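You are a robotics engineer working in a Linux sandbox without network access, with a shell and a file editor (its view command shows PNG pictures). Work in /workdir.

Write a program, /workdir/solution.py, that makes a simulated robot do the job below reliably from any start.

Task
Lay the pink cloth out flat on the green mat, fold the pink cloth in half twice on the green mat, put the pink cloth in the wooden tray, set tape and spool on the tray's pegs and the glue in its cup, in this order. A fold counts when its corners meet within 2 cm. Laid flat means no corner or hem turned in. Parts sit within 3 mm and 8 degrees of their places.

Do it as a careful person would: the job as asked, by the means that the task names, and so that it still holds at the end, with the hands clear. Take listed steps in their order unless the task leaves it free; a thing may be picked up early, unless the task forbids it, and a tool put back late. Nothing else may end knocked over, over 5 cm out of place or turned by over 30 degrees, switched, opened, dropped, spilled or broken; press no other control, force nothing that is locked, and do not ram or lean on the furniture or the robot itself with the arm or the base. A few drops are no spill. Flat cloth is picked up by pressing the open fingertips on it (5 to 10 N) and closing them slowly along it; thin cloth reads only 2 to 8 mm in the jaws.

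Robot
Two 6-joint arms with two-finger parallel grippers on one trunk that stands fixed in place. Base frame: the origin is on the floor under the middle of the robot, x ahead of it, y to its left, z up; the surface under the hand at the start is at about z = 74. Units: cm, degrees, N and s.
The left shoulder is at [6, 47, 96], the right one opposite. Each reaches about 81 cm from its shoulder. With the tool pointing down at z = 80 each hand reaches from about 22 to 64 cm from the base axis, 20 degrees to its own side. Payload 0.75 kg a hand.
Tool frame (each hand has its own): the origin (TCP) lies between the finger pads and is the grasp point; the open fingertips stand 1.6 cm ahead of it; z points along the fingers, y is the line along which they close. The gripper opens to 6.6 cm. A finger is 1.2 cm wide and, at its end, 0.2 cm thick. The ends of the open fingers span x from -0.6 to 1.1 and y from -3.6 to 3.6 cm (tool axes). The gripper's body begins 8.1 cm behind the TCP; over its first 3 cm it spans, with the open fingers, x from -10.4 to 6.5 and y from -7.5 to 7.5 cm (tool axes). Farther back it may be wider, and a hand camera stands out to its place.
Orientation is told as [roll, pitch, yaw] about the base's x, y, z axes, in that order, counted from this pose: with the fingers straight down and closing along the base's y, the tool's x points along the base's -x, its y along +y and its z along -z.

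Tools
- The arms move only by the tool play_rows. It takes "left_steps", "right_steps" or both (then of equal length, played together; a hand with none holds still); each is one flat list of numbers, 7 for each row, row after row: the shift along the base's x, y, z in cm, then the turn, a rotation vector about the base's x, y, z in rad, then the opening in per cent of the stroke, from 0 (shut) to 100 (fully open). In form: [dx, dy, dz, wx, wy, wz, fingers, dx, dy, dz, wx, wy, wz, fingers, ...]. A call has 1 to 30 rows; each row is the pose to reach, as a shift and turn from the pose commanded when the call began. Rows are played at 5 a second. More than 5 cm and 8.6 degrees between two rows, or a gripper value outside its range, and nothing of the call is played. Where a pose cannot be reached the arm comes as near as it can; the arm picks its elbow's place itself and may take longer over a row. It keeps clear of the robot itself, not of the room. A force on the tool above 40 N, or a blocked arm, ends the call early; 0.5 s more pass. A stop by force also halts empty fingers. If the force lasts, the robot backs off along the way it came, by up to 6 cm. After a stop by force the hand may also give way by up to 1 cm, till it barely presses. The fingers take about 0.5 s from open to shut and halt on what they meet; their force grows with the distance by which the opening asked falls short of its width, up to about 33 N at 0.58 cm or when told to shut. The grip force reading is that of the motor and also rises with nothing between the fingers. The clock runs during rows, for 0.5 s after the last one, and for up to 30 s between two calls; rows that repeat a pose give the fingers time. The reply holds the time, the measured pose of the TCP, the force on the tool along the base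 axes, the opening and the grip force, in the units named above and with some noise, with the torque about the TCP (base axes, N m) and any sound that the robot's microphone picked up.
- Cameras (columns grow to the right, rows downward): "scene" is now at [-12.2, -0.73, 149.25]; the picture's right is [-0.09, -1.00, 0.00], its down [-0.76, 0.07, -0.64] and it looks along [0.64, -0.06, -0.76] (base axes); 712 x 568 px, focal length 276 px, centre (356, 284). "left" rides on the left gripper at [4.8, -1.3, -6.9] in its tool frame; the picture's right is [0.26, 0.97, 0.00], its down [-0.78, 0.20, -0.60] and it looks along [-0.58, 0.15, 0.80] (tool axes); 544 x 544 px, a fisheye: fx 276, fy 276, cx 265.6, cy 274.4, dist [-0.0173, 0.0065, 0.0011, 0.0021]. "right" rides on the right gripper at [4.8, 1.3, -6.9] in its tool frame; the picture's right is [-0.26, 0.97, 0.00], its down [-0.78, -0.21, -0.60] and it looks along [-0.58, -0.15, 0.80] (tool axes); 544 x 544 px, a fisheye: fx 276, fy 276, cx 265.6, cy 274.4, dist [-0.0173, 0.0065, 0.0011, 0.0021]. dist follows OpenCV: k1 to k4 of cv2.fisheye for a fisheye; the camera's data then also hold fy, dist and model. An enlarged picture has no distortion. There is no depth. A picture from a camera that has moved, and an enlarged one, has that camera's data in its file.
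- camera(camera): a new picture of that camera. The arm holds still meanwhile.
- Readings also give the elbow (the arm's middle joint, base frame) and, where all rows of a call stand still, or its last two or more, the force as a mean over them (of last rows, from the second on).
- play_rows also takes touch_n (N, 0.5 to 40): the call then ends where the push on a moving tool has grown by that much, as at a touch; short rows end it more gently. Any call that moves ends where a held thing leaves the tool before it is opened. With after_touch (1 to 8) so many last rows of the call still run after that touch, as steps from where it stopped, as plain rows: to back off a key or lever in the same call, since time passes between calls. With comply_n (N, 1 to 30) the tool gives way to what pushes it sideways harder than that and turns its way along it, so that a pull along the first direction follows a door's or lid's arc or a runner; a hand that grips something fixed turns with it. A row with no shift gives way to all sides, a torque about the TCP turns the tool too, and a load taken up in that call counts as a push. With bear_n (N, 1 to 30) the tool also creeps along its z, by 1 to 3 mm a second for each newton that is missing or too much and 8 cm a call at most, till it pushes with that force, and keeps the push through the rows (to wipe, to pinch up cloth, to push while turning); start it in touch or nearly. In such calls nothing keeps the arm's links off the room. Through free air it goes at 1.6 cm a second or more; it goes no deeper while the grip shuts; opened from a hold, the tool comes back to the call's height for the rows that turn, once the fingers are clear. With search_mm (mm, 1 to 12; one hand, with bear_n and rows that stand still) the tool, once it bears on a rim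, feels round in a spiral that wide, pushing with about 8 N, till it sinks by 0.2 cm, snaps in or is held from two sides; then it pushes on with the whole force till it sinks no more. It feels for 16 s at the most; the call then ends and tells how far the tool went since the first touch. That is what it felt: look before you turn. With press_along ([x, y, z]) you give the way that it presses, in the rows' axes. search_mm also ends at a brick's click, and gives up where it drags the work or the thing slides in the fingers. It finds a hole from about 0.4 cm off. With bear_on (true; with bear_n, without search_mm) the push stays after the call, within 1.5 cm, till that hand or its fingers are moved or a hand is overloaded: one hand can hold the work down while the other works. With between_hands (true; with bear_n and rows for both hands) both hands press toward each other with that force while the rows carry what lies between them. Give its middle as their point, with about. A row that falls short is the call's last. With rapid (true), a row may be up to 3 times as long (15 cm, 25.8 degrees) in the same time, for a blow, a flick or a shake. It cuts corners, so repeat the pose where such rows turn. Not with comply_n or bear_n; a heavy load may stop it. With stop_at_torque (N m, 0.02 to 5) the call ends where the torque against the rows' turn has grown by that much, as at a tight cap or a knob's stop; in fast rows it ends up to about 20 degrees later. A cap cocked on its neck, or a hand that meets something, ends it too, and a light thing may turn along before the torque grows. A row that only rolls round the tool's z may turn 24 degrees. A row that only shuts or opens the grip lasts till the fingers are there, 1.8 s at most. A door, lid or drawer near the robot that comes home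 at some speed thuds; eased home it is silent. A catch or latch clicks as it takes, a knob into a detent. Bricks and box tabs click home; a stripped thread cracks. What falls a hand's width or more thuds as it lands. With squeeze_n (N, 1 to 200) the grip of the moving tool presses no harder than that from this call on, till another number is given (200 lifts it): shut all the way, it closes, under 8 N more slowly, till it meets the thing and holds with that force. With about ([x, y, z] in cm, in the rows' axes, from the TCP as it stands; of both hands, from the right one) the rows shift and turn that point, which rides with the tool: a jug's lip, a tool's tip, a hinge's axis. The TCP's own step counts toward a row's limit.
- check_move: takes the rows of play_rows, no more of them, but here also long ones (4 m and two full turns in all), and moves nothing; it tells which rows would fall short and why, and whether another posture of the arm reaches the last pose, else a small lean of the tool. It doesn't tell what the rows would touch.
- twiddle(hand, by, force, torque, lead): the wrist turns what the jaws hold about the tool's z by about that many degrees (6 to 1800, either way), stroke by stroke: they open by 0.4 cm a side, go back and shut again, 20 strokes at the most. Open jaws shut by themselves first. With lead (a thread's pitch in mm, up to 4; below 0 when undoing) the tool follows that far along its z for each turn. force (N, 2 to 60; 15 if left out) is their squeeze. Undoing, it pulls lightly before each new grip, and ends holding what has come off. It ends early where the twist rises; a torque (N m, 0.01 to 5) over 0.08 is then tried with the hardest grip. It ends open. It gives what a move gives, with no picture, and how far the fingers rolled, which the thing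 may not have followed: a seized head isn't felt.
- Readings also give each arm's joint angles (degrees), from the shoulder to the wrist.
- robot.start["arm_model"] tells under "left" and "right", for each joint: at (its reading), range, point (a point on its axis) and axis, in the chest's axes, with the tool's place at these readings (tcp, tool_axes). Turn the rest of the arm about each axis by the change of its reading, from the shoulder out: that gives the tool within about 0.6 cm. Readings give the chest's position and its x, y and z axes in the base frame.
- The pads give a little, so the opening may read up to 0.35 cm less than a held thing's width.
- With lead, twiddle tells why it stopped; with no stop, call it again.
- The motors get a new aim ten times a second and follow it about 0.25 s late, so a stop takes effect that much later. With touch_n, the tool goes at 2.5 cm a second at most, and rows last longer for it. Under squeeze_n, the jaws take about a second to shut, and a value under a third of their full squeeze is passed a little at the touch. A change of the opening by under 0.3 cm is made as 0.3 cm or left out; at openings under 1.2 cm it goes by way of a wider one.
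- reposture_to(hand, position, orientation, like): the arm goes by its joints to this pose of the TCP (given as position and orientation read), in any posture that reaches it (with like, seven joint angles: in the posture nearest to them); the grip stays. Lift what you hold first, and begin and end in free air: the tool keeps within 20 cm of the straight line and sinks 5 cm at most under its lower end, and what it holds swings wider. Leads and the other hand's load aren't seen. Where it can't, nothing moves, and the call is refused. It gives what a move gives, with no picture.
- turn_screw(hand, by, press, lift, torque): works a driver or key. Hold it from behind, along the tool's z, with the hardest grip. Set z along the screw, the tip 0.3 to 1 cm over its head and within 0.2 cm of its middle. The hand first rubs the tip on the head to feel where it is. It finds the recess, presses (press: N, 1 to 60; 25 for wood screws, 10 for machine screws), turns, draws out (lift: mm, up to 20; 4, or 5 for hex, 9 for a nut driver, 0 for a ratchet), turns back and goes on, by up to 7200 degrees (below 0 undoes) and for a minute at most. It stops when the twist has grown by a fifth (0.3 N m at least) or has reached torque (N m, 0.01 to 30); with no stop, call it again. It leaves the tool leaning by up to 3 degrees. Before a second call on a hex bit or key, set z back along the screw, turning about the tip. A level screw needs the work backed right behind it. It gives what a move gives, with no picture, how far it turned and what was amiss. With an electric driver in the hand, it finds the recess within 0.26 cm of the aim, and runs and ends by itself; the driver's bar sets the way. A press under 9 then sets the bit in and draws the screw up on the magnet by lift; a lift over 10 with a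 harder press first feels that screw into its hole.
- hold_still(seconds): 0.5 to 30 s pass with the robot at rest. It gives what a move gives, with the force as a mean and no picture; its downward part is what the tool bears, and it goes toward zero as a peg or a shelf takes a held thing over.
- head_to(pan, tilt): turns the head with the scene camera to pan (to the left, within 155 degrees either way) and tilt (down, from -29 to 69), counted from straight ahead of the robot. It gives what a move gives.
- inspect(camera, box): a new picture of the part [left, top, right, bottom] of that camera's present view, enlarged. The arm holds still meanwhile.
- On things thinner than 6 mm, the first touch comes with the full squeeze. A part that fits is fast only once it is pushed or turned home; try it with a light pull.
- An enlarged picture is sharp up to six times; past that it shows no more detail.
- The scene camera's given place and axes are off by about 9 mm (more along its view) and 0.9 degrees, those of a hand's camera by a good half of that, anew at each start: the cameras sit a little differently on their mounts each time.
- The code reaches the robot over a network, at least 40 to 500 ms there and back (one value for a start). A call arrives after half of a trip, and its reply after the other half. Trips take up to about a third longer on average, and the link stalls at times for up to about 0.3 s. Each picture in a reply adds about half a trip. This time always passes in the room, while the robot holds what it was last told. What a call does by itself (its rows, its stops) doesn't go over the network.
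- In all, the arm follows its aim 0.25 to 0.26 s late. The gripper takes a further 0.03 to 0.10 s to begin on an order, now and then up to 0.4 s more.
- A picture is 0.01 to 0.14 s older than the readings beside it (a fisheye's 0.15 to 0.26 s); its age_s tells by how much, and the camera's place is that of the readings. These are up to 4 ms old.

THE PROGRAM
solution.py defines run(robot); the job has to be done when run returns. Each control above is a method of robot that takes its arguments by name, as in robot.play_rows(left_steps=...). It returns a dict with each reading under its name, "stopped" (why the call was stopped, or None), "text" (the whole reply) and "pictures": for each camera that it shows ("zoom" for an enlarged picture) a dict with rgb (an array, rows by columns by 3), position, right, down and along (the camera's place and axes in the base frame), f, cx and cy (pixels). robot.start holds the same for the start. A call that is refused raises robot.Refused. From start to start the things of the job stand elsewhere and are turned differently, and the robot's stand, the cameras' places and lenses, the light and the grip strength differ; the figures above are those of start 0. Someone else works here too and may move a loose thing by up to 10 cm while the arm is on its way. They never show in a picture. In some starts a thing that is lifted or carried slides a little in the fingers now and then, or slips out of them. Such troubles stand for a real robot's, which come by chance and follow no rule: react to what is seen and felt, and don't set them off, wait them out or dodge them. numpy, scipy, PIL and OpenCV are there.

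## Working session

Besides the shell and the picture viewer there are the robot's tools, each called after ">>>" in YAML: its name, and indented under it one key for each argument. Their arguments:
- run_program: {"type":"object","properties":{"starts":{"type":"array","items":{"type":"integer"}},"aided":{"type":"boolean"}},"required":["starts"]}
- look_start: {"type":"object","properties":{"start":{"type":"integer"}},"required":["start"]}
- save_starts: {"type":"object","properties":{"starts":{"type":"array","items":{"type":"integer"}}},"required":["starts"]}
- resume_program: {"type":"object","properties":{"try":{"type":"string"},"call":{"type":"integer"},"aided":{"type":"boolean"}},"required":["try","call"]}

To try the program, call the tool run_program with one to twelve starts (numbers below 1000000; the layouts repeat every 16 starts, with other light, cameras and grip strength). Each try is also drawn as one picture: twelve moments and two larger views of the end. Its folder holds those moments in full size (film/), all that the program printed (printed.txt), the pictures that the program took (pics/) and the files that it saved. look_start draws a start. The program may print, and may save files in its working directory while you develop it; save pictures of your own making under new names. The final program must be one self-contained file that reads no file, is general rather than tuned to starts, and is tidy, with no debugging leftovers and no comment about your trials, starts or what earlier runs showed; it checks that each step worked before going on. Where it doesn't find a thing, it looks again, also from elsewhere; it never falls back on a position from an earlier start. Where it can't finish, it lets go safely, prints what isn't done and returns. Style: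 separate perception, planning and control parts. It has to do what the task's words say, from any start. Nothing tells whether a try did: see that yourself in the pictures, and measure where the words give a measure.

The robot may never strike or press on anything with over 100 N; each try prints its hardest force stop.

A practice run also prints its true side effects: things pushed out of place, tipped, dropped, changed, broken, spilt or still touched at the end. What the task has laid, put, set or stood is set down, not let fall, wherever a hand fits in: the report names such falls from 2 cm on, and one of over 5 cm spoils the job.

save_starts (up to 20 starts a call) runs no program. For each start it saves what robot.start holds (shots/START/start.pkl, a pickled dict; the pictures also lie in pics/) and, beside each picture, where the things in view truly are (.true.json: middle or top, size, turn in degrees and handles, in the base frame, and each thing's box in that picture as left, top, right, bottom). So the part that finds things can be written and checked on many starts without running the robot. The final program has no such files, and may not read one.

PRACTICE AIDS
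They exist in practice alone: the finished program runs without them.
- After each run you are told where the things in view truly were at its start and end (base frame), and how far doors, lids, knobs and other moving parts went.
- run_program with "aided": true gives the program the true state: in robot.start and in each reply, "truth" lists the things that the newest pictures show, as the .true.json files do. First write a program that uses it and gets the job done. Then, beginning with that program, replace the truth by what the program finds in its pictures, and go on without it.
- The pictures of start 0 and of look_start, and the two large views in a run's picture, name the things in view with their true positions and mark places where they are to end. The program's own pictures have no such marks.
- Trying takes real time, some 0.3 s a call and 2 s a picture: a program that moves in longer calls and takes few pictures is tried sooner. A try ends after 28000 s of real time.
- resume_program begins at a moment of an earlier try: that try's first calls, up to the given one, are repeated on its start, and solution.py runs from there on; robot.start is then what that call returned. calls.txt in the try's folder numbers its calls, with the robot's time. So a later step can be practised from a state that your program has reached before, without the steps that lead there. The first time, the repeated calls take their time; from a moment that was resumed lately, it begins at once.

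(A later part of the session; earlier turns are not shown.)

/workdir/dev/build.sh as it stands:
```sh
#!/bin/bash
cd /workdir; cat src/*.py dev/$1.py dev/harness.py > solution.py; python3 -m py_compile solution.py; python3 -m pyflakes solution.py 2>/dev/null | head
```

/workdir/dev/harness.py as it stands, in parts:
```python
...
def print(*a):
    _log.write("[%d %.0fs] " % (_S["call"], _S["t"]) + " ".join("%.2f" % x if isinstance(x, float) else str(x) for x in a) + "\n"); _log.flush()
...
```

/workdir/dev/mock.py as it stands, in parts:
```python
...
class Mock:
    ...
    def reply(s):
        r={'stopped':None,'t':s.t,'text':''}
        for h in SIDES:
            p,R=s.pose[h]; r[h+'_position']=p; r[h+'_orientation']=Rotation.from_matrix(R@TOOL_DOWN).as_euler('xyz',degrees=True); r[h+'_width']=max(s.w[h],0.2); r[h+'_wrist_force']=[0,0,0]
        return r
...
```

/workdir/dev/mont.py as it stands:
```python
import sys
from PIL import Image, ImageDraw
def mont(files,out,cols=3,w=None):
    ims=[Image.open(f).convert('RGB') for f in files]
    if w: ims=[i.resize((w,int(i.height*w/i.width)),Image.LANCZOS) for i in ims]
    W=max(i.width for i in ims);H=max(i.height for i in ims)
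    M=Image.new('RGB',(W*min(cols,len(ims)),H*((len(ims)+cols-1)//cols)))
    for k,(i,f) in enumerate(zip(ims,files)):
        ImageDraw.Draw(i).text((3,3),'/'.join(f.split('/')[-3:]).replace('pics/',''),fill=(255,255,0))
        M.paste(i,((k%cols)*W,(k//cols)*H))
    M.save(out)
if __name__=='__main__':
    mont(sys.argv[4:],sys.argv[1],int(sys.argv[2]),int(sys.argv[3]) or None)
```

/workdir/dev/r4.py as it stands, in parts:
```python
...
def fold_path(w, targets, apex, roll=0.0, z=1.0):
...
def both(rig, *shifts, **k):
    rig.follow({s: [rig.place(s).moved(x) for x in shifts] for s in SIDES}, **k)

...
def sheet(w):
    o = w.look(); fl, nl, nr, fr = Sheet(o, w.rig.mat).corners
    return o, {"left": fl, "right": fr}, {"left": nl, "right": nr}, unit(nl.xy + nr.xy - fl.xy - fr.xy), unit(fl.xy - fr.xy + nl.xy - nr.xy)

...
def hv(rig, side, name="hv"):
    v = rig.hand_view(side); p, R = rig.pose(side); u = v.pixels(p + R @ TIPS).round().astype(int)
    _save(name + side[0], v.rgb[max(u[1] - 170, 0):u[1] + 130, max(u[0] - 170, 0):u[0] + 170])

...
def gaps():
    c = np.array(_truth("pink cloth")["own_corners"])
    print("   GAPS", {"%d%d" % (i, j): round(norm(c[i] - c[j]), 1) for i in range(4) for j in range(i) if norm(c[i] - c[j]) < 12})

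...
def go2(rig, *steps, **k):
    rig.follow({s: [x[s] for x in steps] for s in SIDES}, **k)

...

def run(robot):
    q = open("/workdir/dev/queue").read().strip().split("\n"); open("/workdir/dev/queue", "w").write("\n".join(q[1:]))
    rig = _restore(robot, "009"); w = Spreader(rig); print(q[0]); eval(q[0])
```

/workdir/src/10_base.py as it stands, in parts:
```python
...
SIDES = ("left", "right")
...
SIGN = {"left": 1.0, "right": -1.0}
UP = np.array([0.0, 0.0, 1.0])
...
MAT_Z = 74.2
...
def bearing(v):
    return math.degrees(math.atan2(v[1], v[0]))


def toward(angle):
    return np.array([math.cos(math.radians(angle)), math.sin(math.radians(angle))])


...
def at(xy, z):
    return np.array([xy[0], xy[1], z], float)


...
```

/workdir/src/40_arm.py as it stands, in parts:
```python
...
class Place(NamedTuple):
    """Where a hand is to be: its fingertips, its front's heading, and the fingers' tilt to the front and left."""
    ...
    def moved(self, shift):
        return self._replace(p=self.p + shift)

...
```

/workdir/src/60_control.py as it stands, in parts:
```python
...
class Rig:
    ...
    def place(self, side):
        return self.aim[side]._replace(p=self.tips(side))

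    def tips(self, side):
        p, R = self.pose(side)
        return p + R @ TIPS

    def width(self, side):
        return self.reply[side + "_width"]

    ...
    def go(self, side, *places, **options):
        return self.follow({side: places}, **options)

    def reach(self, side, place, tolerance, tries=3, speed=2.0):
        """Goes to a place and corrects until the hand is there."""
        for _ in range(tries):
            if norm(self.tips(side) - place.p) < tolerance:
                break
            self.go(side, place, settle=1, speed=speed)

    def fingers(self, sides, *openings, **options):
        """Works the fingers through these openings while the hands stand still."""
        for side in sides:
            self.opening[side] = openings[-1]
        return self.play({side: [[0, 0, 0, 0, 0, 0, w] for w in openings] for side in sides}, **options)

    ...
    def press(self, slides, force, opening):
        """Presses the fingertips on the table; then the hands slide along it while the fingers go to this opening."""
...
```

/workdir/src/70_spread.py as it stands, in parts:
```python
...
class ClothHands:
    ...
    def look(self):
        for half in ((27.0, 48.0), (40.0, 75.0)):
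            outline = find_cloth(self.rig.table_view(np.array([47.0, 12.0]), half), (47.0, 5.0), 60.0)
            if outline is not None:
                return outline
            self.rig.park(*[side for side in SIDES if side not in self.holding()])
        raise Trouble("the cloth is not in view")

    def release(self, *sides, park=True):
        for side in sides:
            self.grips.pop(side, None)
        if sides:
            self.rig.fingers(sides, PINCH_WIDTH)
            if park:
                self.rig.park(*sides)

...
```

>>> resume_program:
  try: "019_start7"
  call: 76

```text
start 7: the program ran to its end; ended at 233 s after 18 calls; force stops 0; side effects: kit cloth is still touched; picture: runs/025_start7/film.png
truly, at the start (base frame, cm): pink cloth middle [47.5, 32.1, 76.5], its own corners [[36.7, 33.5, 74.3], [43.6, 27.7, 74.1], [43.6, 23.8, 74.6], [50.9, 37.3, 74.1]], 20% lying open; green mat top [49.0, -10.0, 74.2], turned -90.0 degrees; wooden tray top [56.0, -47.0, 74.5], turned -90.0 degrees; narrow green tape roll middle [29.9, -39.7, 74.8], turned -175.0 degrees; copper wire spool middle [30.6, -46.9, 76.0], turned 172.0 degrees; small white glue bottle middle [30.0, -54.9, 78.7], turned -167.0 degrees; wooden tray middle [51.5, -47.0, 75.7], turned -90.0 degrees
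truly, at the end (base frame, cm): pink cloth middle [38.9, -5.4, 75.1], its own corners [[31.0, 11.4, 74.3], [29.2, -19.8, 75.1], [27.7, -18.9, 75.1], [30.5, 7.8, 74.6]], 46% lying open; green mat top [49.0, -10.0, 74.2], turned -90.0 degrees; wooden tray top [56.0, -47.0, 74.5], turned -90.0 degrees; narrow green tape roll middle [29.9, -39.7, 74.8], turned -175.0 degrees; copper wire spool middle [30.6, -46.9, 76.0], turned 172.0 degrees; small white glue bottle middle [30.0, -54.9, 78.7], turned -167.0 degrees
```

>>> resume_program:
  try: "019_start7"
  call: 76

```text
start 7: the program ran to its end; ended at 233 s after 18 calls; force stops 0; side effects: kit cloth is still touched; picture: runs/026_start7/film.png
truly, at the start (base frame, cm): pink cloth middle [47.5, 32.1, 76.5], its own corners [[36.7, 33.5, 74.3], [43.6, 27.7, 74.1], [43.6, 23.8, 74.6], [50.9, 37.3, 74.1]], 20% lying open; green mat top [49.0, -10.0, 74.2], turned -90.0 degrees; wooden tray top [56.0, -47.0, 74.5], turned -90.0 degrees; narrow green tape roll middle [29.9, -39.7, 74.8], turned -175.0 degrees; copper wire spool middle [30.6, -46.9, 76.0], turned 172.0 degrees; small white glue bottle middle [30.0, -54.9, 78.7], turned -167.0 degrees; wooden tray middle [51.5, -47.0, 75.7], turned -90.0 degrees
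truly, at the end (base frame, cm): pink cloth middle [38.2, -6.1, 75.4], its own corners [[30.1, 10.6, 74.3], [30.3, -21.5, 75.6], [27.3, -19.2, 74.4], [28.3, 6.3, 74.3]], 46% lying open; green mat top [49.0, -10.0, 74.2], turned -90.0 degrees; wooden tray top [56.0, -47.0, 74.5], turned -90.0 degrees; narrow green tape roll middle [29.9, -39.7, 74.8], turned -175.0 degrees; copper wire spool middle [30.6, -46.9, 76.0], turned 172.0 degrees; small white glue bottle middle [30.0, -54.9, 78.7], turned -167.0 degrees
```

```bash
cd /workdir; grep -h -v -E "look|real" runs/02[456]_start7/log.txt; python3 dev/mont.py /tmp/m.png 6 320 runs/02[456]_start7/d00[2-7]*.jpg
```

```text
[1 204s] study2(w,1.0,8.0)
[8 216s] 4.00 3.95 [ 0.4 -0.1 -0.1]
[10 220s] 2.00 1.85 [ 0.5 -0.1 -0.1]
[11 224s]    STOP stopped in row 14 (right hand): the held thing left the tool; the commanded pose is now the measured one
[12 224s] 1.00 0.75 [ 0.5 -0.2 -0. ]
[14 228s] 0.00 0.18 [ 0.7  0.3 -0.1]
[16 230s] width 0.18
[18 232s] width 0.18
[1 204s] study2(w,1.0,18.0)
[8 216s] 4.00 3.85 [ 0.5  0.1 -0.1]
[9 220s]    STOP stopped in row 14 (right hand): the held thing left the tool; the commanded pose is now the measured one
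[10 220s] 2.00 1.95 [ 0.7  0.  -0. ]
[12 225s] 1.00 0.78 [ 1.3  0.9 -0. ]
[14 229s] 0.00 0.18 [ 1.3  1.2 -0. ]
[16 231s] width 0.18
[18 233s] width 0.18
[1 204s] study2(w,1.0,3.0)
[8 216s] 4.00 3.82 [ 0.1 -0.1 -0. ]
[10 220s] 2.00 1.90 [ 0.2 -0.2 -0. ]
[12 225s] 1.00 0.78 [ 0.2 -0.2 -0. ]
[14 229s] 0.00 0.18 [ 0.1 -0.1 -0. ]
[16 231s] width 0.18
[18 233s] width 0.18
```

View /tmp/m.png

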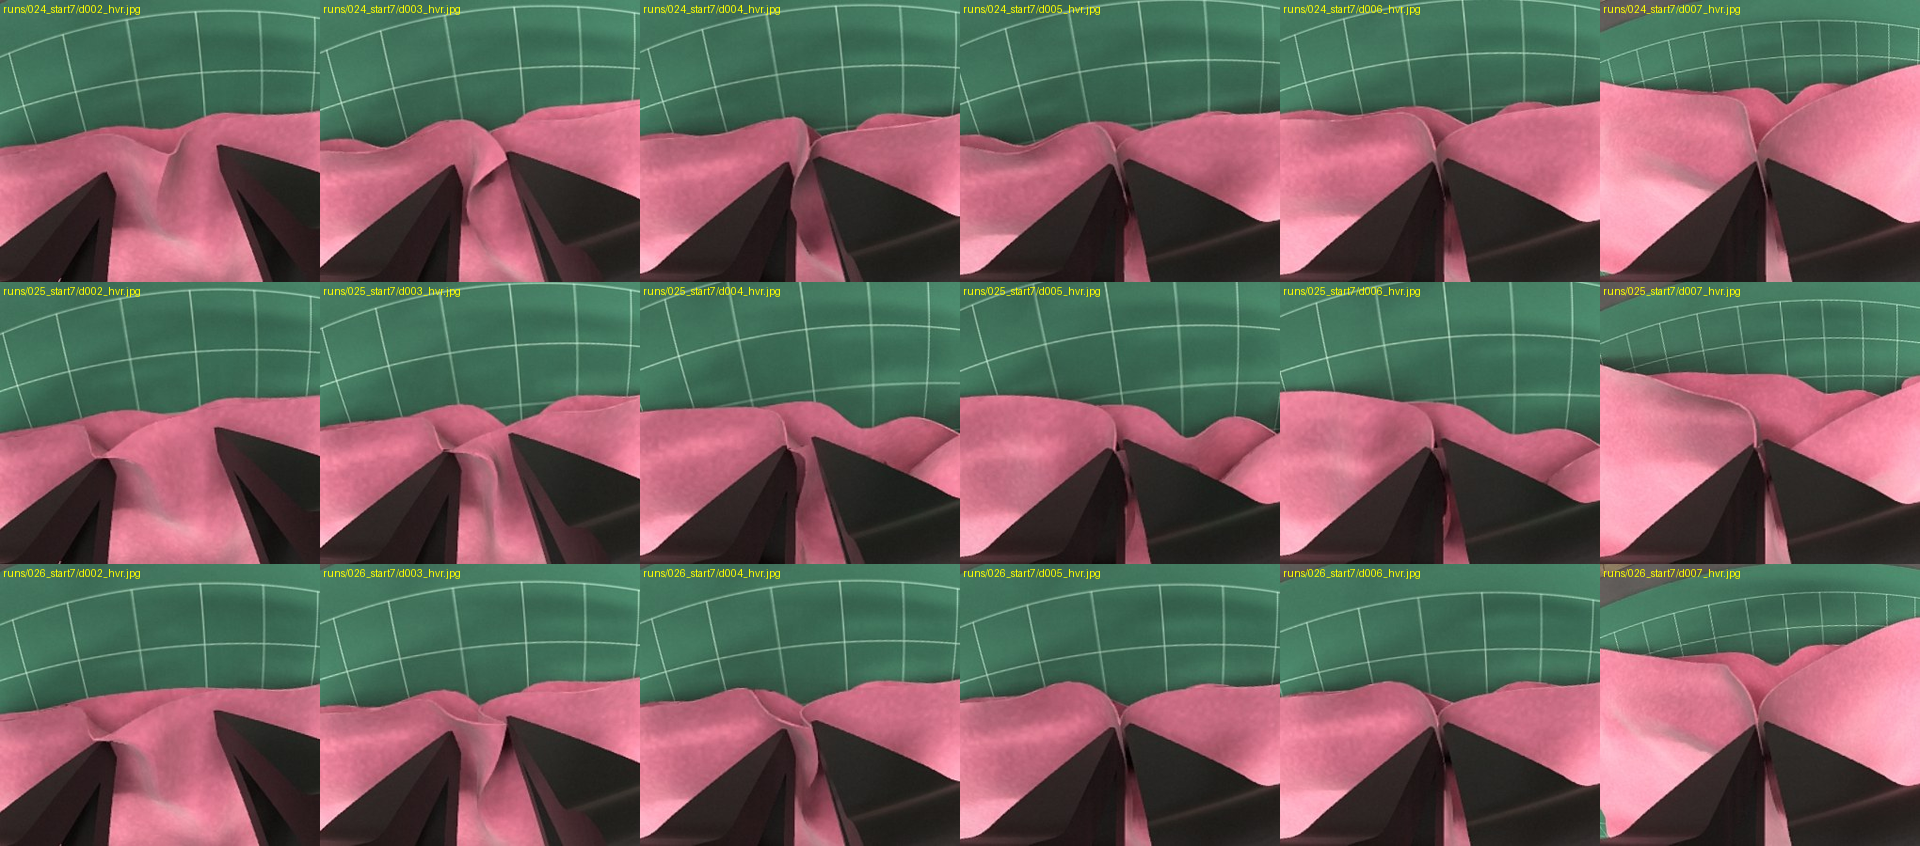

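```bash
cd /workdir; python3 - <<'E'
s=open('dev/r4.py').read()
s=s.replace("def run(robot):",'''def scoop(w, roll=45.0, force=5.0, width=3.0, inset=2.0, steps=(2.0, 2.0, 2.0)):
    rig = w.rig; o, far, near, down, left = sheet(w); spots = {}
    for s in SIDES:
        way = -SIGN[s] * left; a = near[s].xy - down * inset - way * 1.2; r = -SIGN[s] * roll
        c = at(way * math.cos(math.radians(roll)), math.sin(math.radians(roll)))
        spots[s] = Place(at(a, MAT_Z + 0.7) + c * width / 2, bearing(-down), 0.0, r)
    go2(rig, {s: p.moved(8 * UP) for s, p in spots.items()}, spots, opening=width, settle=2)
    for s in SIDES: rig.reach(s, spots[s], 0.2)
    for d in steps:
        rig.press({s: -SIGN[s] * left * d for s in SIDES}, force, width); [hv(rig, s) for s in SIDES]; print([rig.tips(s) - spots[s].p for s in SIDES])
    rig.fingers(SIDES, 2.0, 1.0, 0.0, 0.0); [hv(rig, s) for s in SIDES]; print("width", [rig.width(s) for s in SIDES])
    both(rig, 7 * UP, speed=1.0, may_stop=True); [hv(rig, s) for s in SIDES]; print("width", [rig.width(s) for s in SIDES])

def run(robot):''')
open('dev/r4.py','w').write(s)
E
printf 'scoop(w,48.0)\nscoop(w,25.0)\n' > dev/queue; dev/build.sh r4
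```

```text
(no output)
```

>>> resume_program:
  try: "019_start7"
  call: 76

```text
start 7: the program ran to its end; ended at 237 s after 20 calls; force stops 1, the hardest at 40 N; side effects: kit cloth is still touched; picture: runs/027_start7/film.png
truly, at the start (base frame, cm): pink cloth middle [47.5, 32.1, 76.5], its own corners [[36.7, 33.5, 74.3], [43.6, 27.7, 74.1], [43.6, 23.8, 74.6], [50.9, 37.3, 74.1]], 20% lying open; green mat top [49.0, -10.0, 74.2], turned -90.0 degrees; wooden tray top [56.0, -47.0, 74.5], turned -90.0 degrees; narrow green tape roll middle [29.9, -39.7, 74.8], turned -175.0 degrees; copper wire spool middle [30.6, -46.9, 76.0], turned 172.0 degrees; small white glue bottle middle [30.0, -54.9, 78.7], turned -167.0 degrees; wooden tray middle [51.5, -47.0, 75.7], turned -90.0 degrees
truly, at the end (base frame, cm): pink cloth middle [38.1, -6.8, 76.9], its own corners [[30.3, 10.6, 74.3], [31.0, -21.8, 83.5], [31.0, -22.3, 84.5], [31.6, 6.4, 81.5]], 45% lying open; green mat top [49.0, -10.0, 74.2], turned -90.0 degrees; wooden tray top [56.0, -47.0, 74.5], turned -90.0 degrees; narrow green tape roll middle [29.9, -39.7, 74.8], turned -175.0 degrees; copper wire spool middle [30.6, -46.9, 76.0], turned 172.0 degrees; small white glue bottle middle [30.0, -54.9, 78.7], turned -167.0 degrees; wooden tray middle [51.5, -47.0, 75.7], turned -90.0 degrees
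```

>>> resume_program:
  try: "019_start7"
  call: 76

```text
start 7: the program ran to its end; ended at 239 s after 22 calls; force stops 0; side effects: kit cloth is still touched; picture: runs/028_start7/film.png
truly, at the start (base frame, cm): pink cloth middle [47.5, 32.1, 76.5], its own corners [[36.7, 33.5, 74.3], [43.6, 27.7, 74.1], [43.6, 23.8, 74.6], [50.9, 37.3, 74.1]], 20% lying open; green mat top [49.0, -10.0, 74.2], turned -90.0 degrees; wooden tray top [56.0, -47.0, 74.5], turned -90.0 degrees; narrow green tape roll middle [29.9, -39.7, 74.8], turned -175.0 degrees; copper wire spool middle [30.6, -46.9, 76.0], turned 172.0 degrees; small white glue bottle middle [30.0, -54.9, 78.7], turned -167.0 degrees; wooden tray middle [51.5, -47.0, 75.7], turned -90.0 degrees
truly, at the end (base frame, cm): pink cloth middle [38.6, -6.9, 76.8], its own corners [[30.4, 9.0, 74.3], [34.7, -17.5, 81.4], [31.5, -18.6, 81.3], [31.3, 5.1, 80.4]], 41% lying open; green mat top [49.0, -10.0, 74.2], turned -90.0 degrees; wooden tray top [56.0, -47.0, 74.5], turned -90.0 degrees; narrow green tape roll middle [29.9, -39.7, 74.8], turned -175.0 degrees; copper wire spool middle [30.6, -46.9, 76.0], turned 172.0 degrees; small white glue bottle middle [30.0, -54.9, 78.7], turned -167.0 degrees; wooden tray middle [51.5, -47.0, 75.7], turned -90.0 degrees
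```

```bash
cd /workdir; grep -h -v -E "look|real" runs/02[78]_start7/log.txt; python3 dev/mont.py /tmp/m.png 5 320 runs/027_start7/d*hvl.jpg runs/027_start7/d*hvr.jpg runs/028_start7/d*hvl.jpg runs/028_start7/d*hvr.jpg
```

```text
[1 204s] scoop(w,48.0)
[6 215s]    STOP stopped in row 19 (right hand): the force on the tool passed its limit at 40 N (the readings are from after the stop); the commanded pose is now the measured one
[8 215s] [array([ 0.2, -1.6, -0.3]), array([ 0.4,  0.1, -0.6])]
[11 220s] [array([ 0.5, -3.3, -0.3]), array([-0.1,  2.1, -0.5])]
[14 226s] [array([ 0.6, -5.3, -0.3]), array([-0.1,  4.1, -0.6])]
[17 233s] width [0.21, 0.21]
[20 236s] width [0.21, 0.21]
[1 204s] scoop(w,25.0)
[10 218s] [array([ 0.1, -2.5, -0.4]), array([ 0.1,  1.7, -0.7])]
[13 223s] [array([ 0.7, -4.5, -0.4]), array([ 0. ,  3.5, -0.7])]
[16 228s] [array([ 0.8, -6.5, -0.4]), array([-0.1,  5.9, -0.7])]
[19 236s] width [0.21, 0.36]
[22 238s] width [0.21, 0.34]
```

View /tmp/m.png

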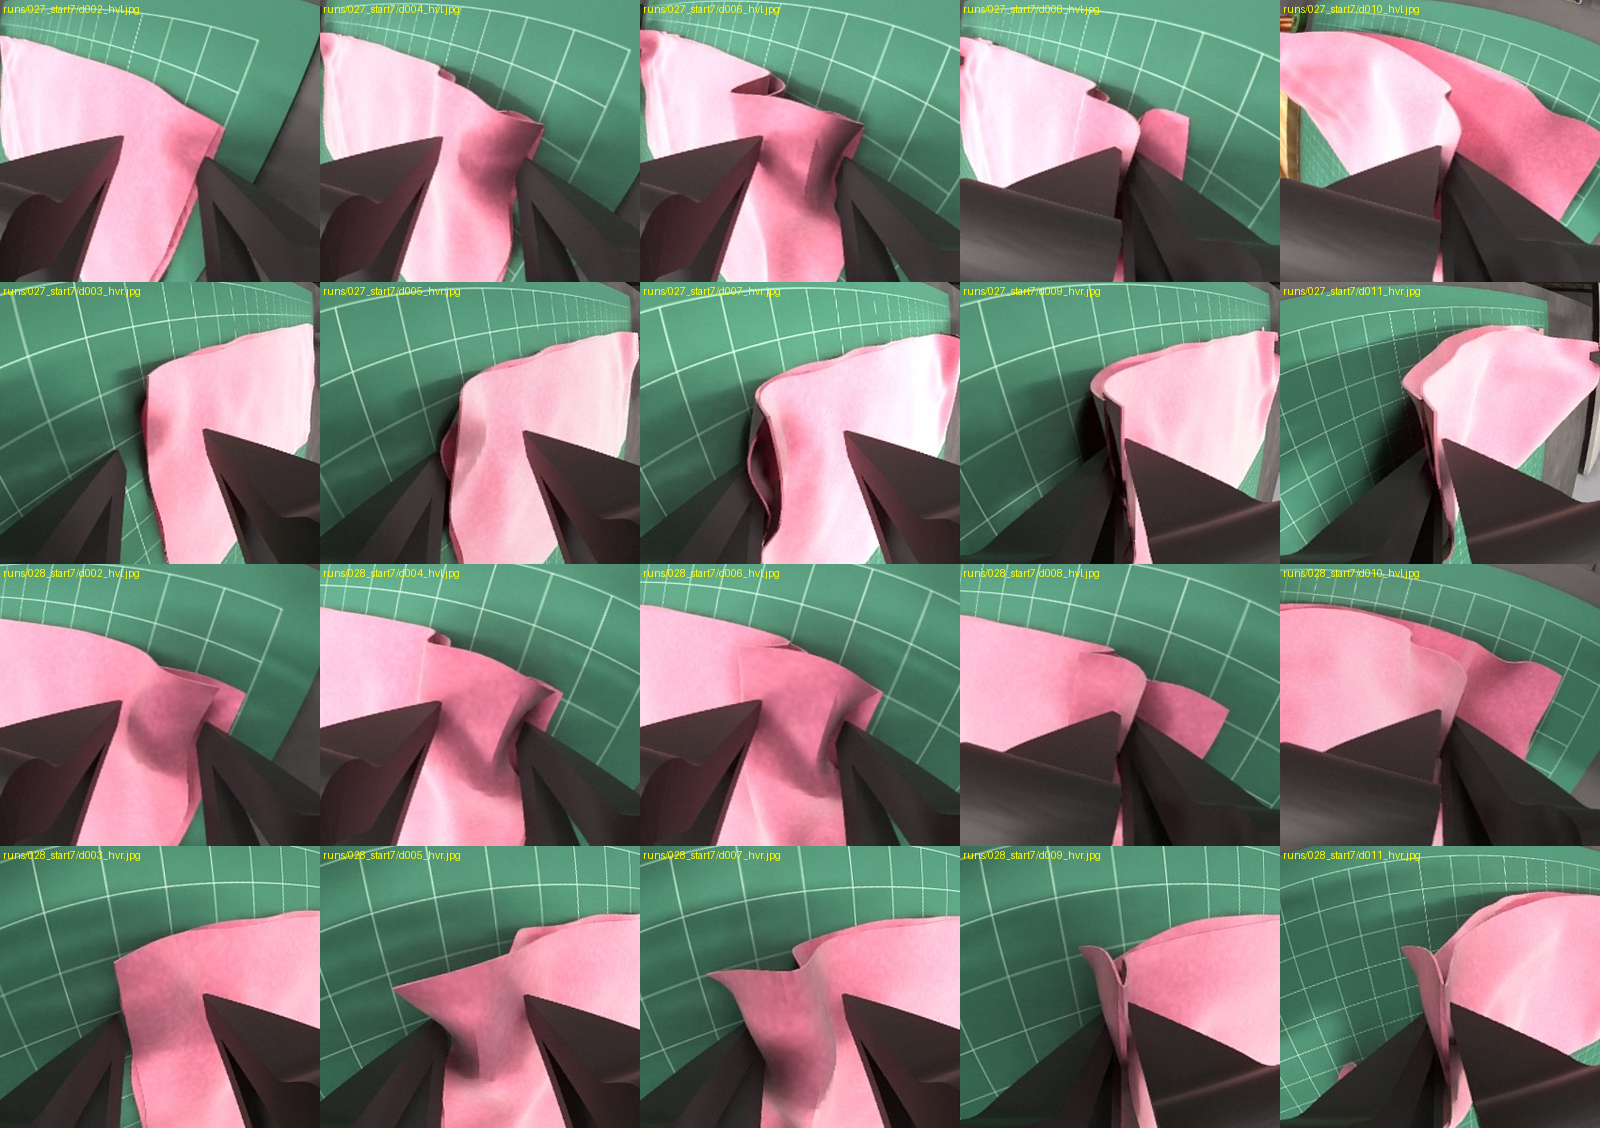

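```bash
cd /workdir; python3 - <<'E'
s=open('dev/r4.py').read()
s=s.replace("def run(robot):",'''def scoop1(w, s, point, way, roll=35.0, width=3.5, run=4.0, force=2.0, front=1, pics=True, rise=0.0):
    """front=1: the hand's front is to the right of way"""
    rig = w.rig; c = at(way * math.cos(math.radians(roll)), math.sin(math.radians(roll)))
    spot = Place(at(point - way * 1.3, MAT_Z + 0.7) + c * width / 2, bearing(way) - 90.0 * front, 0.0, roll * front)
    rig.go(s, spot.moved(8 * UP), spot, opening=width, settle=2); rig.reach(s, spot, 0.2)
    rig.press({s: way * (run - rise)}, force, width); print("scoop", rig.tips(s) - spot.p, rig.reply[s + "_wrist_force"])
    if pics: hv(rig, s)
    if rise:
        rig.go(s, rig.place(s).moved(at(way * rise, 0.6)), speed=0.6)
        if pics: hv(rig, s)
    rig.fingers([s], 2.0, 1.0, 0.0, 0.0); print("width", rig.width(s)); w.grips[s] = None
    rig.go(s, rig.place(s).moved(at(way * 0.5, 3.0)), speed=1.0); print("width", rig.width(s))
    if pics: hv(rig, s)
    return spot

def flip3(w, inset=3.0, s="right"):
    rig = w.rig; o, far, near, down, left = sheet(w)
    a, b = near["right"].xy - down * inset, near["left"].xy - down * inset
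    spot = scoop1(w, s, a, left, 35.0)
    fold_path(w, {s: (b - left * 2.5, spot.heading)}, 11.0, 0.0, z=1.0); w.look(); gaps(); hv(rig, s)
    rig.fingers([s], 3.0); rig.go(s, rig.place(s).moved(at(left * 2.0, 0.3)), rig.place(s).moved(at(left * 5.0, 1.0)), speed=1.0)
    w.release(s); w.look(); gaps()

def run(robot):''')
open('dev/r4.py','w').write(s)
E
printf 'flip3(w,3.0)\nflip3(w,6.0)\n' > dev/queue; dev/build.sh r4
```

```text
(no output)
```

>>> resume_program:
  try: "019_start7"
  call: 76
  aided: true

```text
start 7: the program ran to its end; ended at 246 s after 19 calls; force stops 0; side effects: none; picture: runs/029_start7/film.png
truly, at the start (base frame, cm): pink cloth middle [47.5, 32.1, 76.5], its own corners [[36.7, 33.5, 74.3], [43.6, 27.7, 74.1], [43.6, 23.8, 74.6], [50.9, 37.3, 74.1]], 20% lying open; green mat top [49.0, -10.0, 74.2], turned -90.0 degrees; wooden tray top [56.0, -47.0, 74.5], turned -90.0 degrees; narrow green tape roll middle [29.9, -39.7, 74.8], turned -175.0 degrees; copper wire spool middle [30.6, -46.9, 76.0], turned 172.0 degrees; small white glue bottle middle [30.0, -54.9, 78.7], turned -167.0 degrees; wooden tray middle [51.5, -47.0, 75.7], turned -90.0 degrees
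truly, at the end (base frame, cm): pink cloth middle [38.6, 2.5, 74.7], its own corners [[31.2, 12.6, 74.3], [31.4, 10.4, 75.0], [32.6, 12.6, 74.8], [31.3, 12.3, 74.4]], 27% lying open; green mat top [49.0, -10.0, 74.2], turned -90.0 degrees; wooden tray top [56.0, -47.0, 74.5], turned -90.0 degrees; narrow green tape roll middle [29.9, -39.7, 74.8], turned -175.0 degrees; copper wire spool middle [30.6, -46.9, 76.0], turned 172.0 degrees; small white glue bottle middle [30.0, -54.9, 78.7], turned -167.0 degrees; wooden tray middle [51.5, -47.0, 75.7], turned -90.0 degrees
```

>>> resume_program:
  try: "019_start7"
  call: 76
  aided: true

```text
start 7: the program ran to its end; ended at 245 s after 19 calls; force stops 0; side effects: none; picture: runs/030_start7/film.png
truly, at the start (base frame, cm): pink cloth middle [47.5, 32.1, 76.5], its own corners [[36.7, 33.5, 74.3], [43.6, 27.7, 74.1], [43.6, 23.8, 74.6], [50.9, 37.3, 74.1]], 20% lying open; green mat top [49.0, -10.0, 74.2], turned -90.0 degrees; wooden tray top [56.0, -47.0, 74.5], turned -90.0 degrees; narrow green tape roll middle [29.9, -39.7, 74.8], turned -175.0 degrees; copper wire spool middle [30.6, -46.9, 76.0], turned 172.0 degrees; small white glue bottle middle [30.0, -54.9, 78.7], turned -167.0 degrees; wooden tray middle [51.5, -47.0, 75.7], turned -90.0 degrees
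truly, at the end (base frame, cm): pink cloth middle [38.1, 3.4, 74.7], its own corners [[30.9, 13.6, 74.3], [30.0, -10.7, 74.6], [32.9, 17.6, 74.8], [30.9, 13.2, 74.4]], 33% lying open; green mat top [49.0, -10.0, 74.2], turned -90.0 degrees; wooden tray top [56.0, -47.0, 74.5], turned -90.0 degrees; narrow green tape roll middle [29.9, -39.7, 74.8], turned -175.0 degrees; copper wire spool middle [30.6, -46.9, 76.0], turned 172.0 degrees; small white glue bottle middle [30.0, -54.9, 78.7], turned -167.0 degrees; wooden tray middle [51.5, -47.0, 75.7], turned -90.0 degrees
```

```bash
cd /workdir; grep -h -v -E "look|real" runs/0{29,30}_start7/log.txt; python3 dev/mont.py /tmp/m.png 5 340 runs/0{29,30}_start7/d00[2-6]*.jpg
```

```text
[1 204s] flip3(w,3.0)
[7 216s] scoop [-0.6  3.7 -0.3] [-3.0, -1.2, 1.2]
[9 228s] width 0.23
[10 229s] width 0.23
[13 235s]    GAPS {'10': 5.0, '20': 5.4, '21': 1.2, '30': 0.3, '31': 4.7, '32': 5.1}
[19 246s]    GAPS {'10': 2.3, '20': 1.5, '21': 2.5, '30': 0.3, '31': 2.0, '32': 1.4}
[1 204s] flip3(w,6.0)
[7 216s] scoop [-0.7  3.9 -0.6] [-4.5, -1.8, 3.7]
[9 228s] width 0.23
[10 229s] width 0.23
[13 235s]    GAPS {'20': 6.9, '30': 0.4, '32': 6.5}
[19 245s]    GAPS {'20': 4.5, '30': 0.4, '32': 4.8}
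```

View /tmp/m.png

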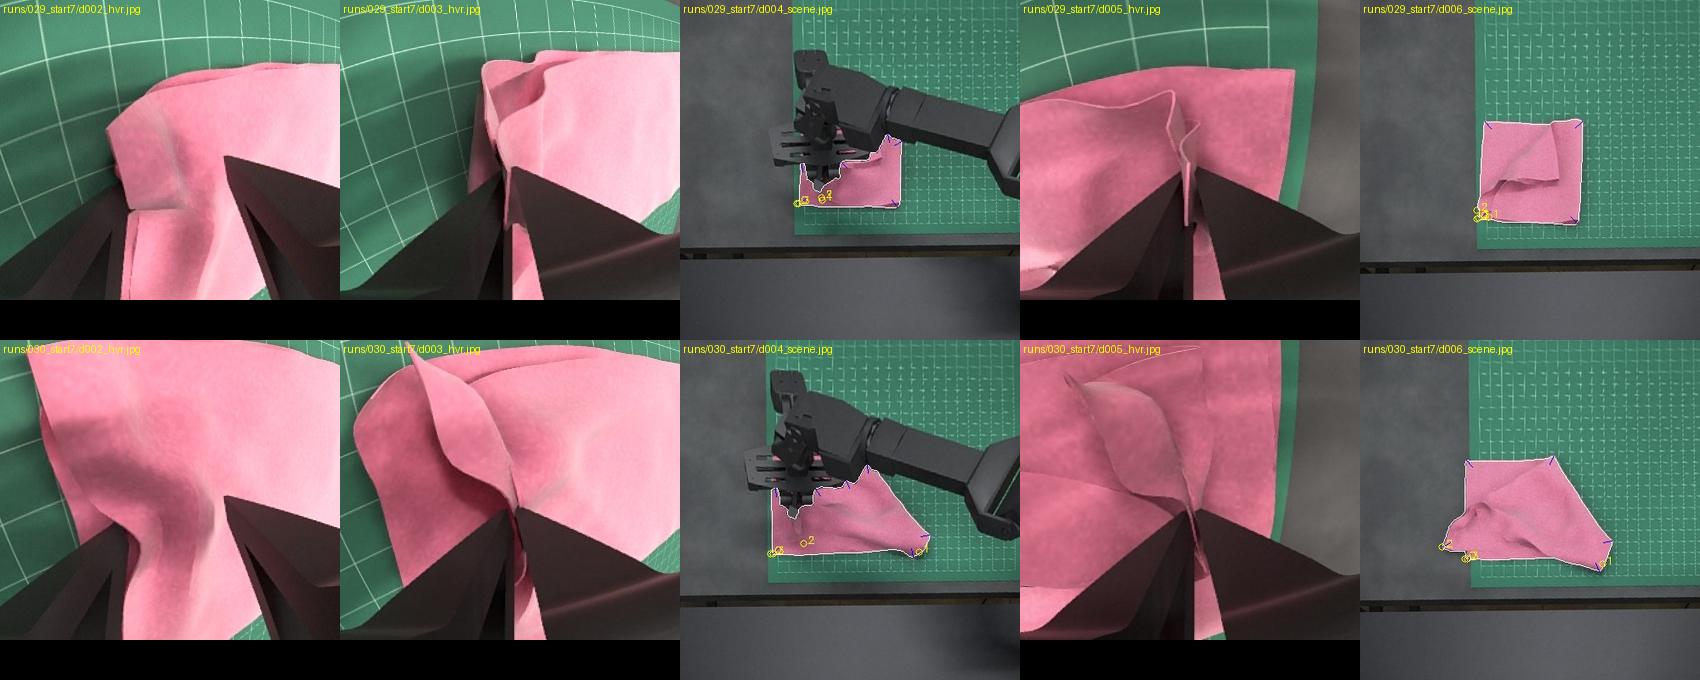

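```bash
cd /workdir; tail -2 runs/029_start7/calls.txt; python3 - <<'E'
s=open('dev/r4.py').read()
s=s.replace("def run(robot):",'''def carry(w, u=0.5, roll=40.0, run=4.5, rise=0.0, drag=6.0, s="right"):
    rig = w.rig; o, far, near, down, left = sheet(w)
    a = near["right"].xy + u * (far["right"].xy - near["right"].xy); way = toward(bearing(far["right"].xy - near["right"].xy) + 90)
    spot = scoop1(w, s, a, way, roll, 3.5, run, rise=rise)
    p = rig.place(s); top = p._replace(p=at(p.p[:2] + way * 8, MAT_Z + 18.0), roll=0.0)
    rig.go(s, top, settle=3, speed=2.0); w.look(); gaps(); hv(rig, s)
    low = p._replace(p=at(top.p[:2] - way * (15 + drag), MAT_Z + 1.2), roll=30.0)
    rig.go(s, low.moved(at(way * 7, 3.0)), low, speed=2.0, settle=1); w.look(); gaps()
    rig.fingers([s], 2.0); rig.go(s, low.moved(at(-way * 3.5, 0.5)), low.moved(at(-way * 4, 8))._replace(roll=0.0), speed=1.0)
    w.release(s); w.look(); gaps()

def run(robot):''')
open('dev/r4.py','w').write(s)
E
printf 'carry(w,0.5)\ncarry(w,0.3,rise=2.0)\n' > dev/queue; dev/build.sh r4
```

```text
94 246.0 s play_rows
95 246.1 s inspect
```

>>> resume_program:
  try: "029_start7"
  call: 95
  aided: true

```text
start 7: the program ran to its end; ended at 283 s after 19 calls; force stops 0; side effects: none; picture: runs/031_start7/film.png
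truly, at the start (base frame, cm): pink cloth middle [47.5, 32.1, 76.5], its own corners [[36.7, 33.5, 74.3], [43.6, 27.7, 74.1], [43.6, 23.8, 74.6], [50.9, 37.3, 74.1]], 20% lying open; green mat top [49.0, -10.0, 74.2], turned -90.0 degrees; wooden tray top [56.0, -47.0, 74.5], turned -90.0 degrees; narrow green tape roll middle [29.9, -39.7, 74.8], turned -175.0 degrees; copper wire spool middle [30.6, -46.9, 76.0], turned 172.0 degrees; small white glue bottle middle [30.0, -54.9, 78.7], turned -167.0 degrees; wooden tray middle [51.5, -47.0, 75.7], turned -90.0 degrees
truly, at the end (base frame, cm): pink cloth middle [38.7, -7.0, 74.6], its own corners [[31.1, 3.1, 74.3], [32.6, 1.5, 74.7], [33.2, 2.5, 74.5], [30.6, 3.3, 74.5]], 28% lying open; green mat top [49.0, -10.0, 74.2], turned -90.0 degrees; wooden tray top [56.0, -47.0, 74.5], turned -90.0 degrees; narrow green tape roll middle [29.9, -39.7, 74.8], turned -175.0 degrees; copper wire spool middle [30.6, -46.9, 76.0], turned 172.0 degrees; small white glue bottle middle [30.0, -54.9, 78.7], turned -167.0 degrees; wooden tray middle [51.5, -47.0, 75.7], turned -90.0 degrees
```

>>> resume_program:
  try: "029_start7"
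  call: 95
  aided: true

```text
start 7: the program ran to its end; ended at 287 s after 21 calls; force stops 0; side effects: none; picture: runs/032_start7/film.png
truly, at the start (base frame, cm): pink cloth middle [47.5, 32.1, 76.5], its own corners [[36.7, 33.5, 74.3], [43.6, 27.7, 74.1], [43.6, 23.8, 74.6], [50.9, 37.3, 74.1]], 20% lying open; green mat top [49.0, -10.0, 74.2], turned -90.0 degrees; wooden tray top [56.0, -47.0, 74.5], turned -90.0 degrees; narrow green tape roll middle [29.9, -39.7, 74.8], turned -175.0 degrees; copper wire spool middle [30.6, -46.9, 76.0], turned 172.0 degrees; small white glue bottle middle [30.0, -54.9, 78.7], turned -167.0 degrees; wooden tray middle [51.5, -47.0, 75.7], turned -90.0 degrees
truly, at the end (base frame, cm): pink cloth middle [36.6, -7.5, 74.9], its own corners [[27.8, 0.6, 74.3], [28.5, -1.0, 74.7], [28.6, 1.0, 74.4], [27.8, 0.6, 74.4]], 24% lying open; green mat top [49.0, -10.0, 74.2], turned -90.0 degrees; wooden tray top [56.0, -47.0, 74.5], turned -90.0 degrees; narrow green tape roll middle [29.9, -39.7, 74.8], turned -175.0 degrees; copper wire spool middle [30.6, -46.9, 76.0], turned 172.0 degrees; small white glue bottle middle [30.0, -54.9, 78.7], turned -167.0 degrees; wooden tray middle [51.5, -47.0, 75.7], turned -90.0 degrees
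```

```bash
cd /workdir; grep -h -v -E "look|real" runs/03[12]_start7/log.txt; python3 dev/mont.py /tmp/m.png 7 280 runs/031_start7/d00[1-8]*.jpg runs/032_start7/d00[2-8]*.jpg
```

```text
[1 247s] carry(w,0.5)
[5 258s] scoop [ 0.4  4.2 -0.7] [-5.4, -9.0, 8.6]
[7 265s]    STOP stopped in row 2 (right hand): the held thing left the tool; the commanded pose is now the measured one
[7 265s] width 1.04
[8 266s] width 0.26
[11 270s]    GAPS {'10': 3.6, '20': 3.1, '21': 1.8, '30': 0.3, '31': 3.7, '32': 3.3}
[14 275s]    GAPS {'10': 2.2, '20': 2.2, '21': 1.3, '30': 0.5, '31': 2.6, '32': 2.7}
[19 283s]    GAPS {'10': 2.2, '20': 2.2, '21': 1.2, '30': 0.6, '31': 2.7, '32': 2.7}
[1 247s] carry(w,0.3,rise=2.0)
[5 258s] scoop [ 0.1  2.3 -0.7] [-5.2, -8.7, 8.5]
[9 267s] width 0.26
[10 269s] width 0.23
[13 272s]    GAPS {'10': 7.5, '20': 7.1, '21': 2.0, '30': 1.9, '31': 5.7, '32': 5.4}
[16 277s]    GAPS {'10': 1.8, '20': 1.0, '21': 2.0, '30': 0.1, '31': 1.8, '32': 0.9}
[21 286s]    GAPS {'10': 1.8, '20': 0.9, '21': 2.0, '30': 0.1, '31': 1.8, '32': 0.9}
```

View /tmp/m.png

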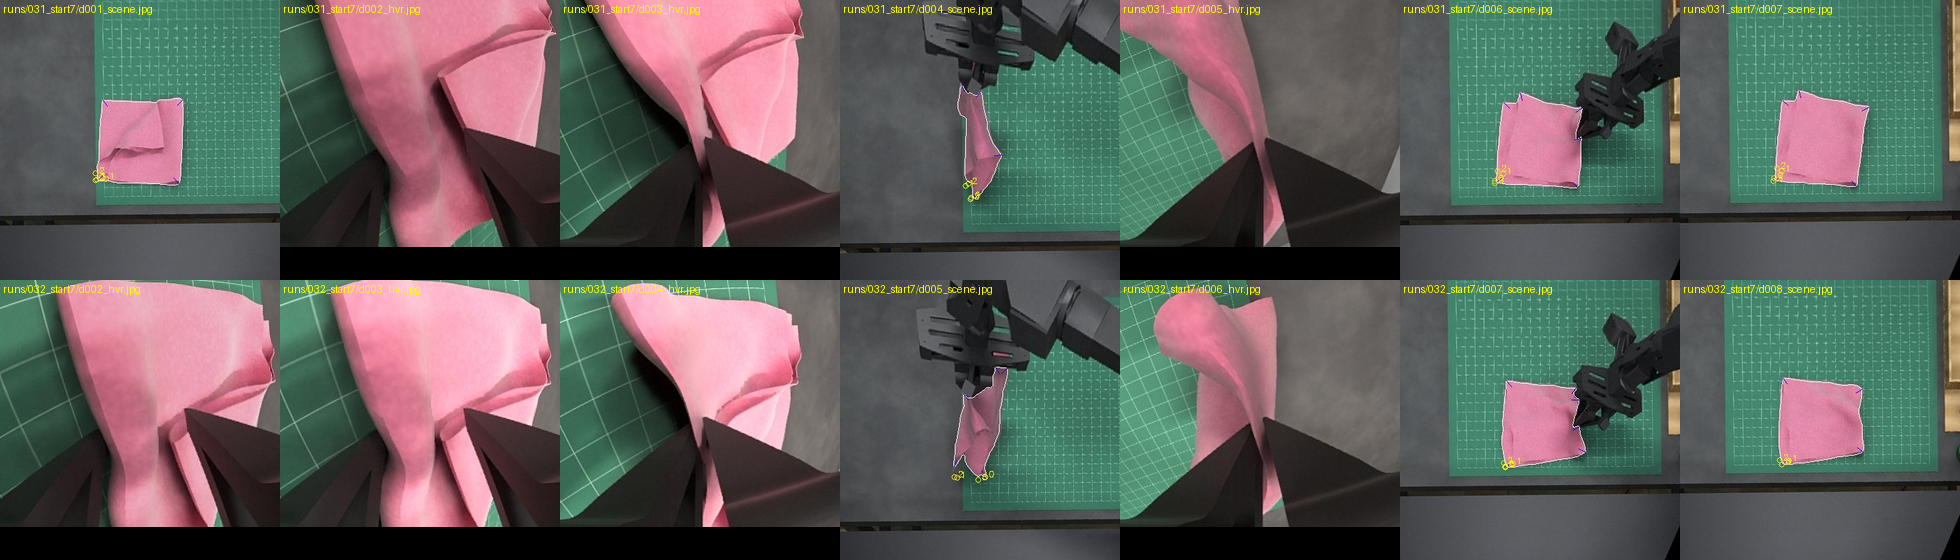

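```bash
cd /workdir; ls runs/032_start7/film | head -20; python3 dev/mont.py /tmp/m.png 2 800 $(ls runs/032_start7/film/* | tail -2)
```

```text
00_246s.png
01_246s.png
02_260s.png
03_260s.png
04_260s.png
05_260s.png
06_277s.png
07_277s.png
08_277s.png
09_277s.png
10_287s.png
11_287s.png
```

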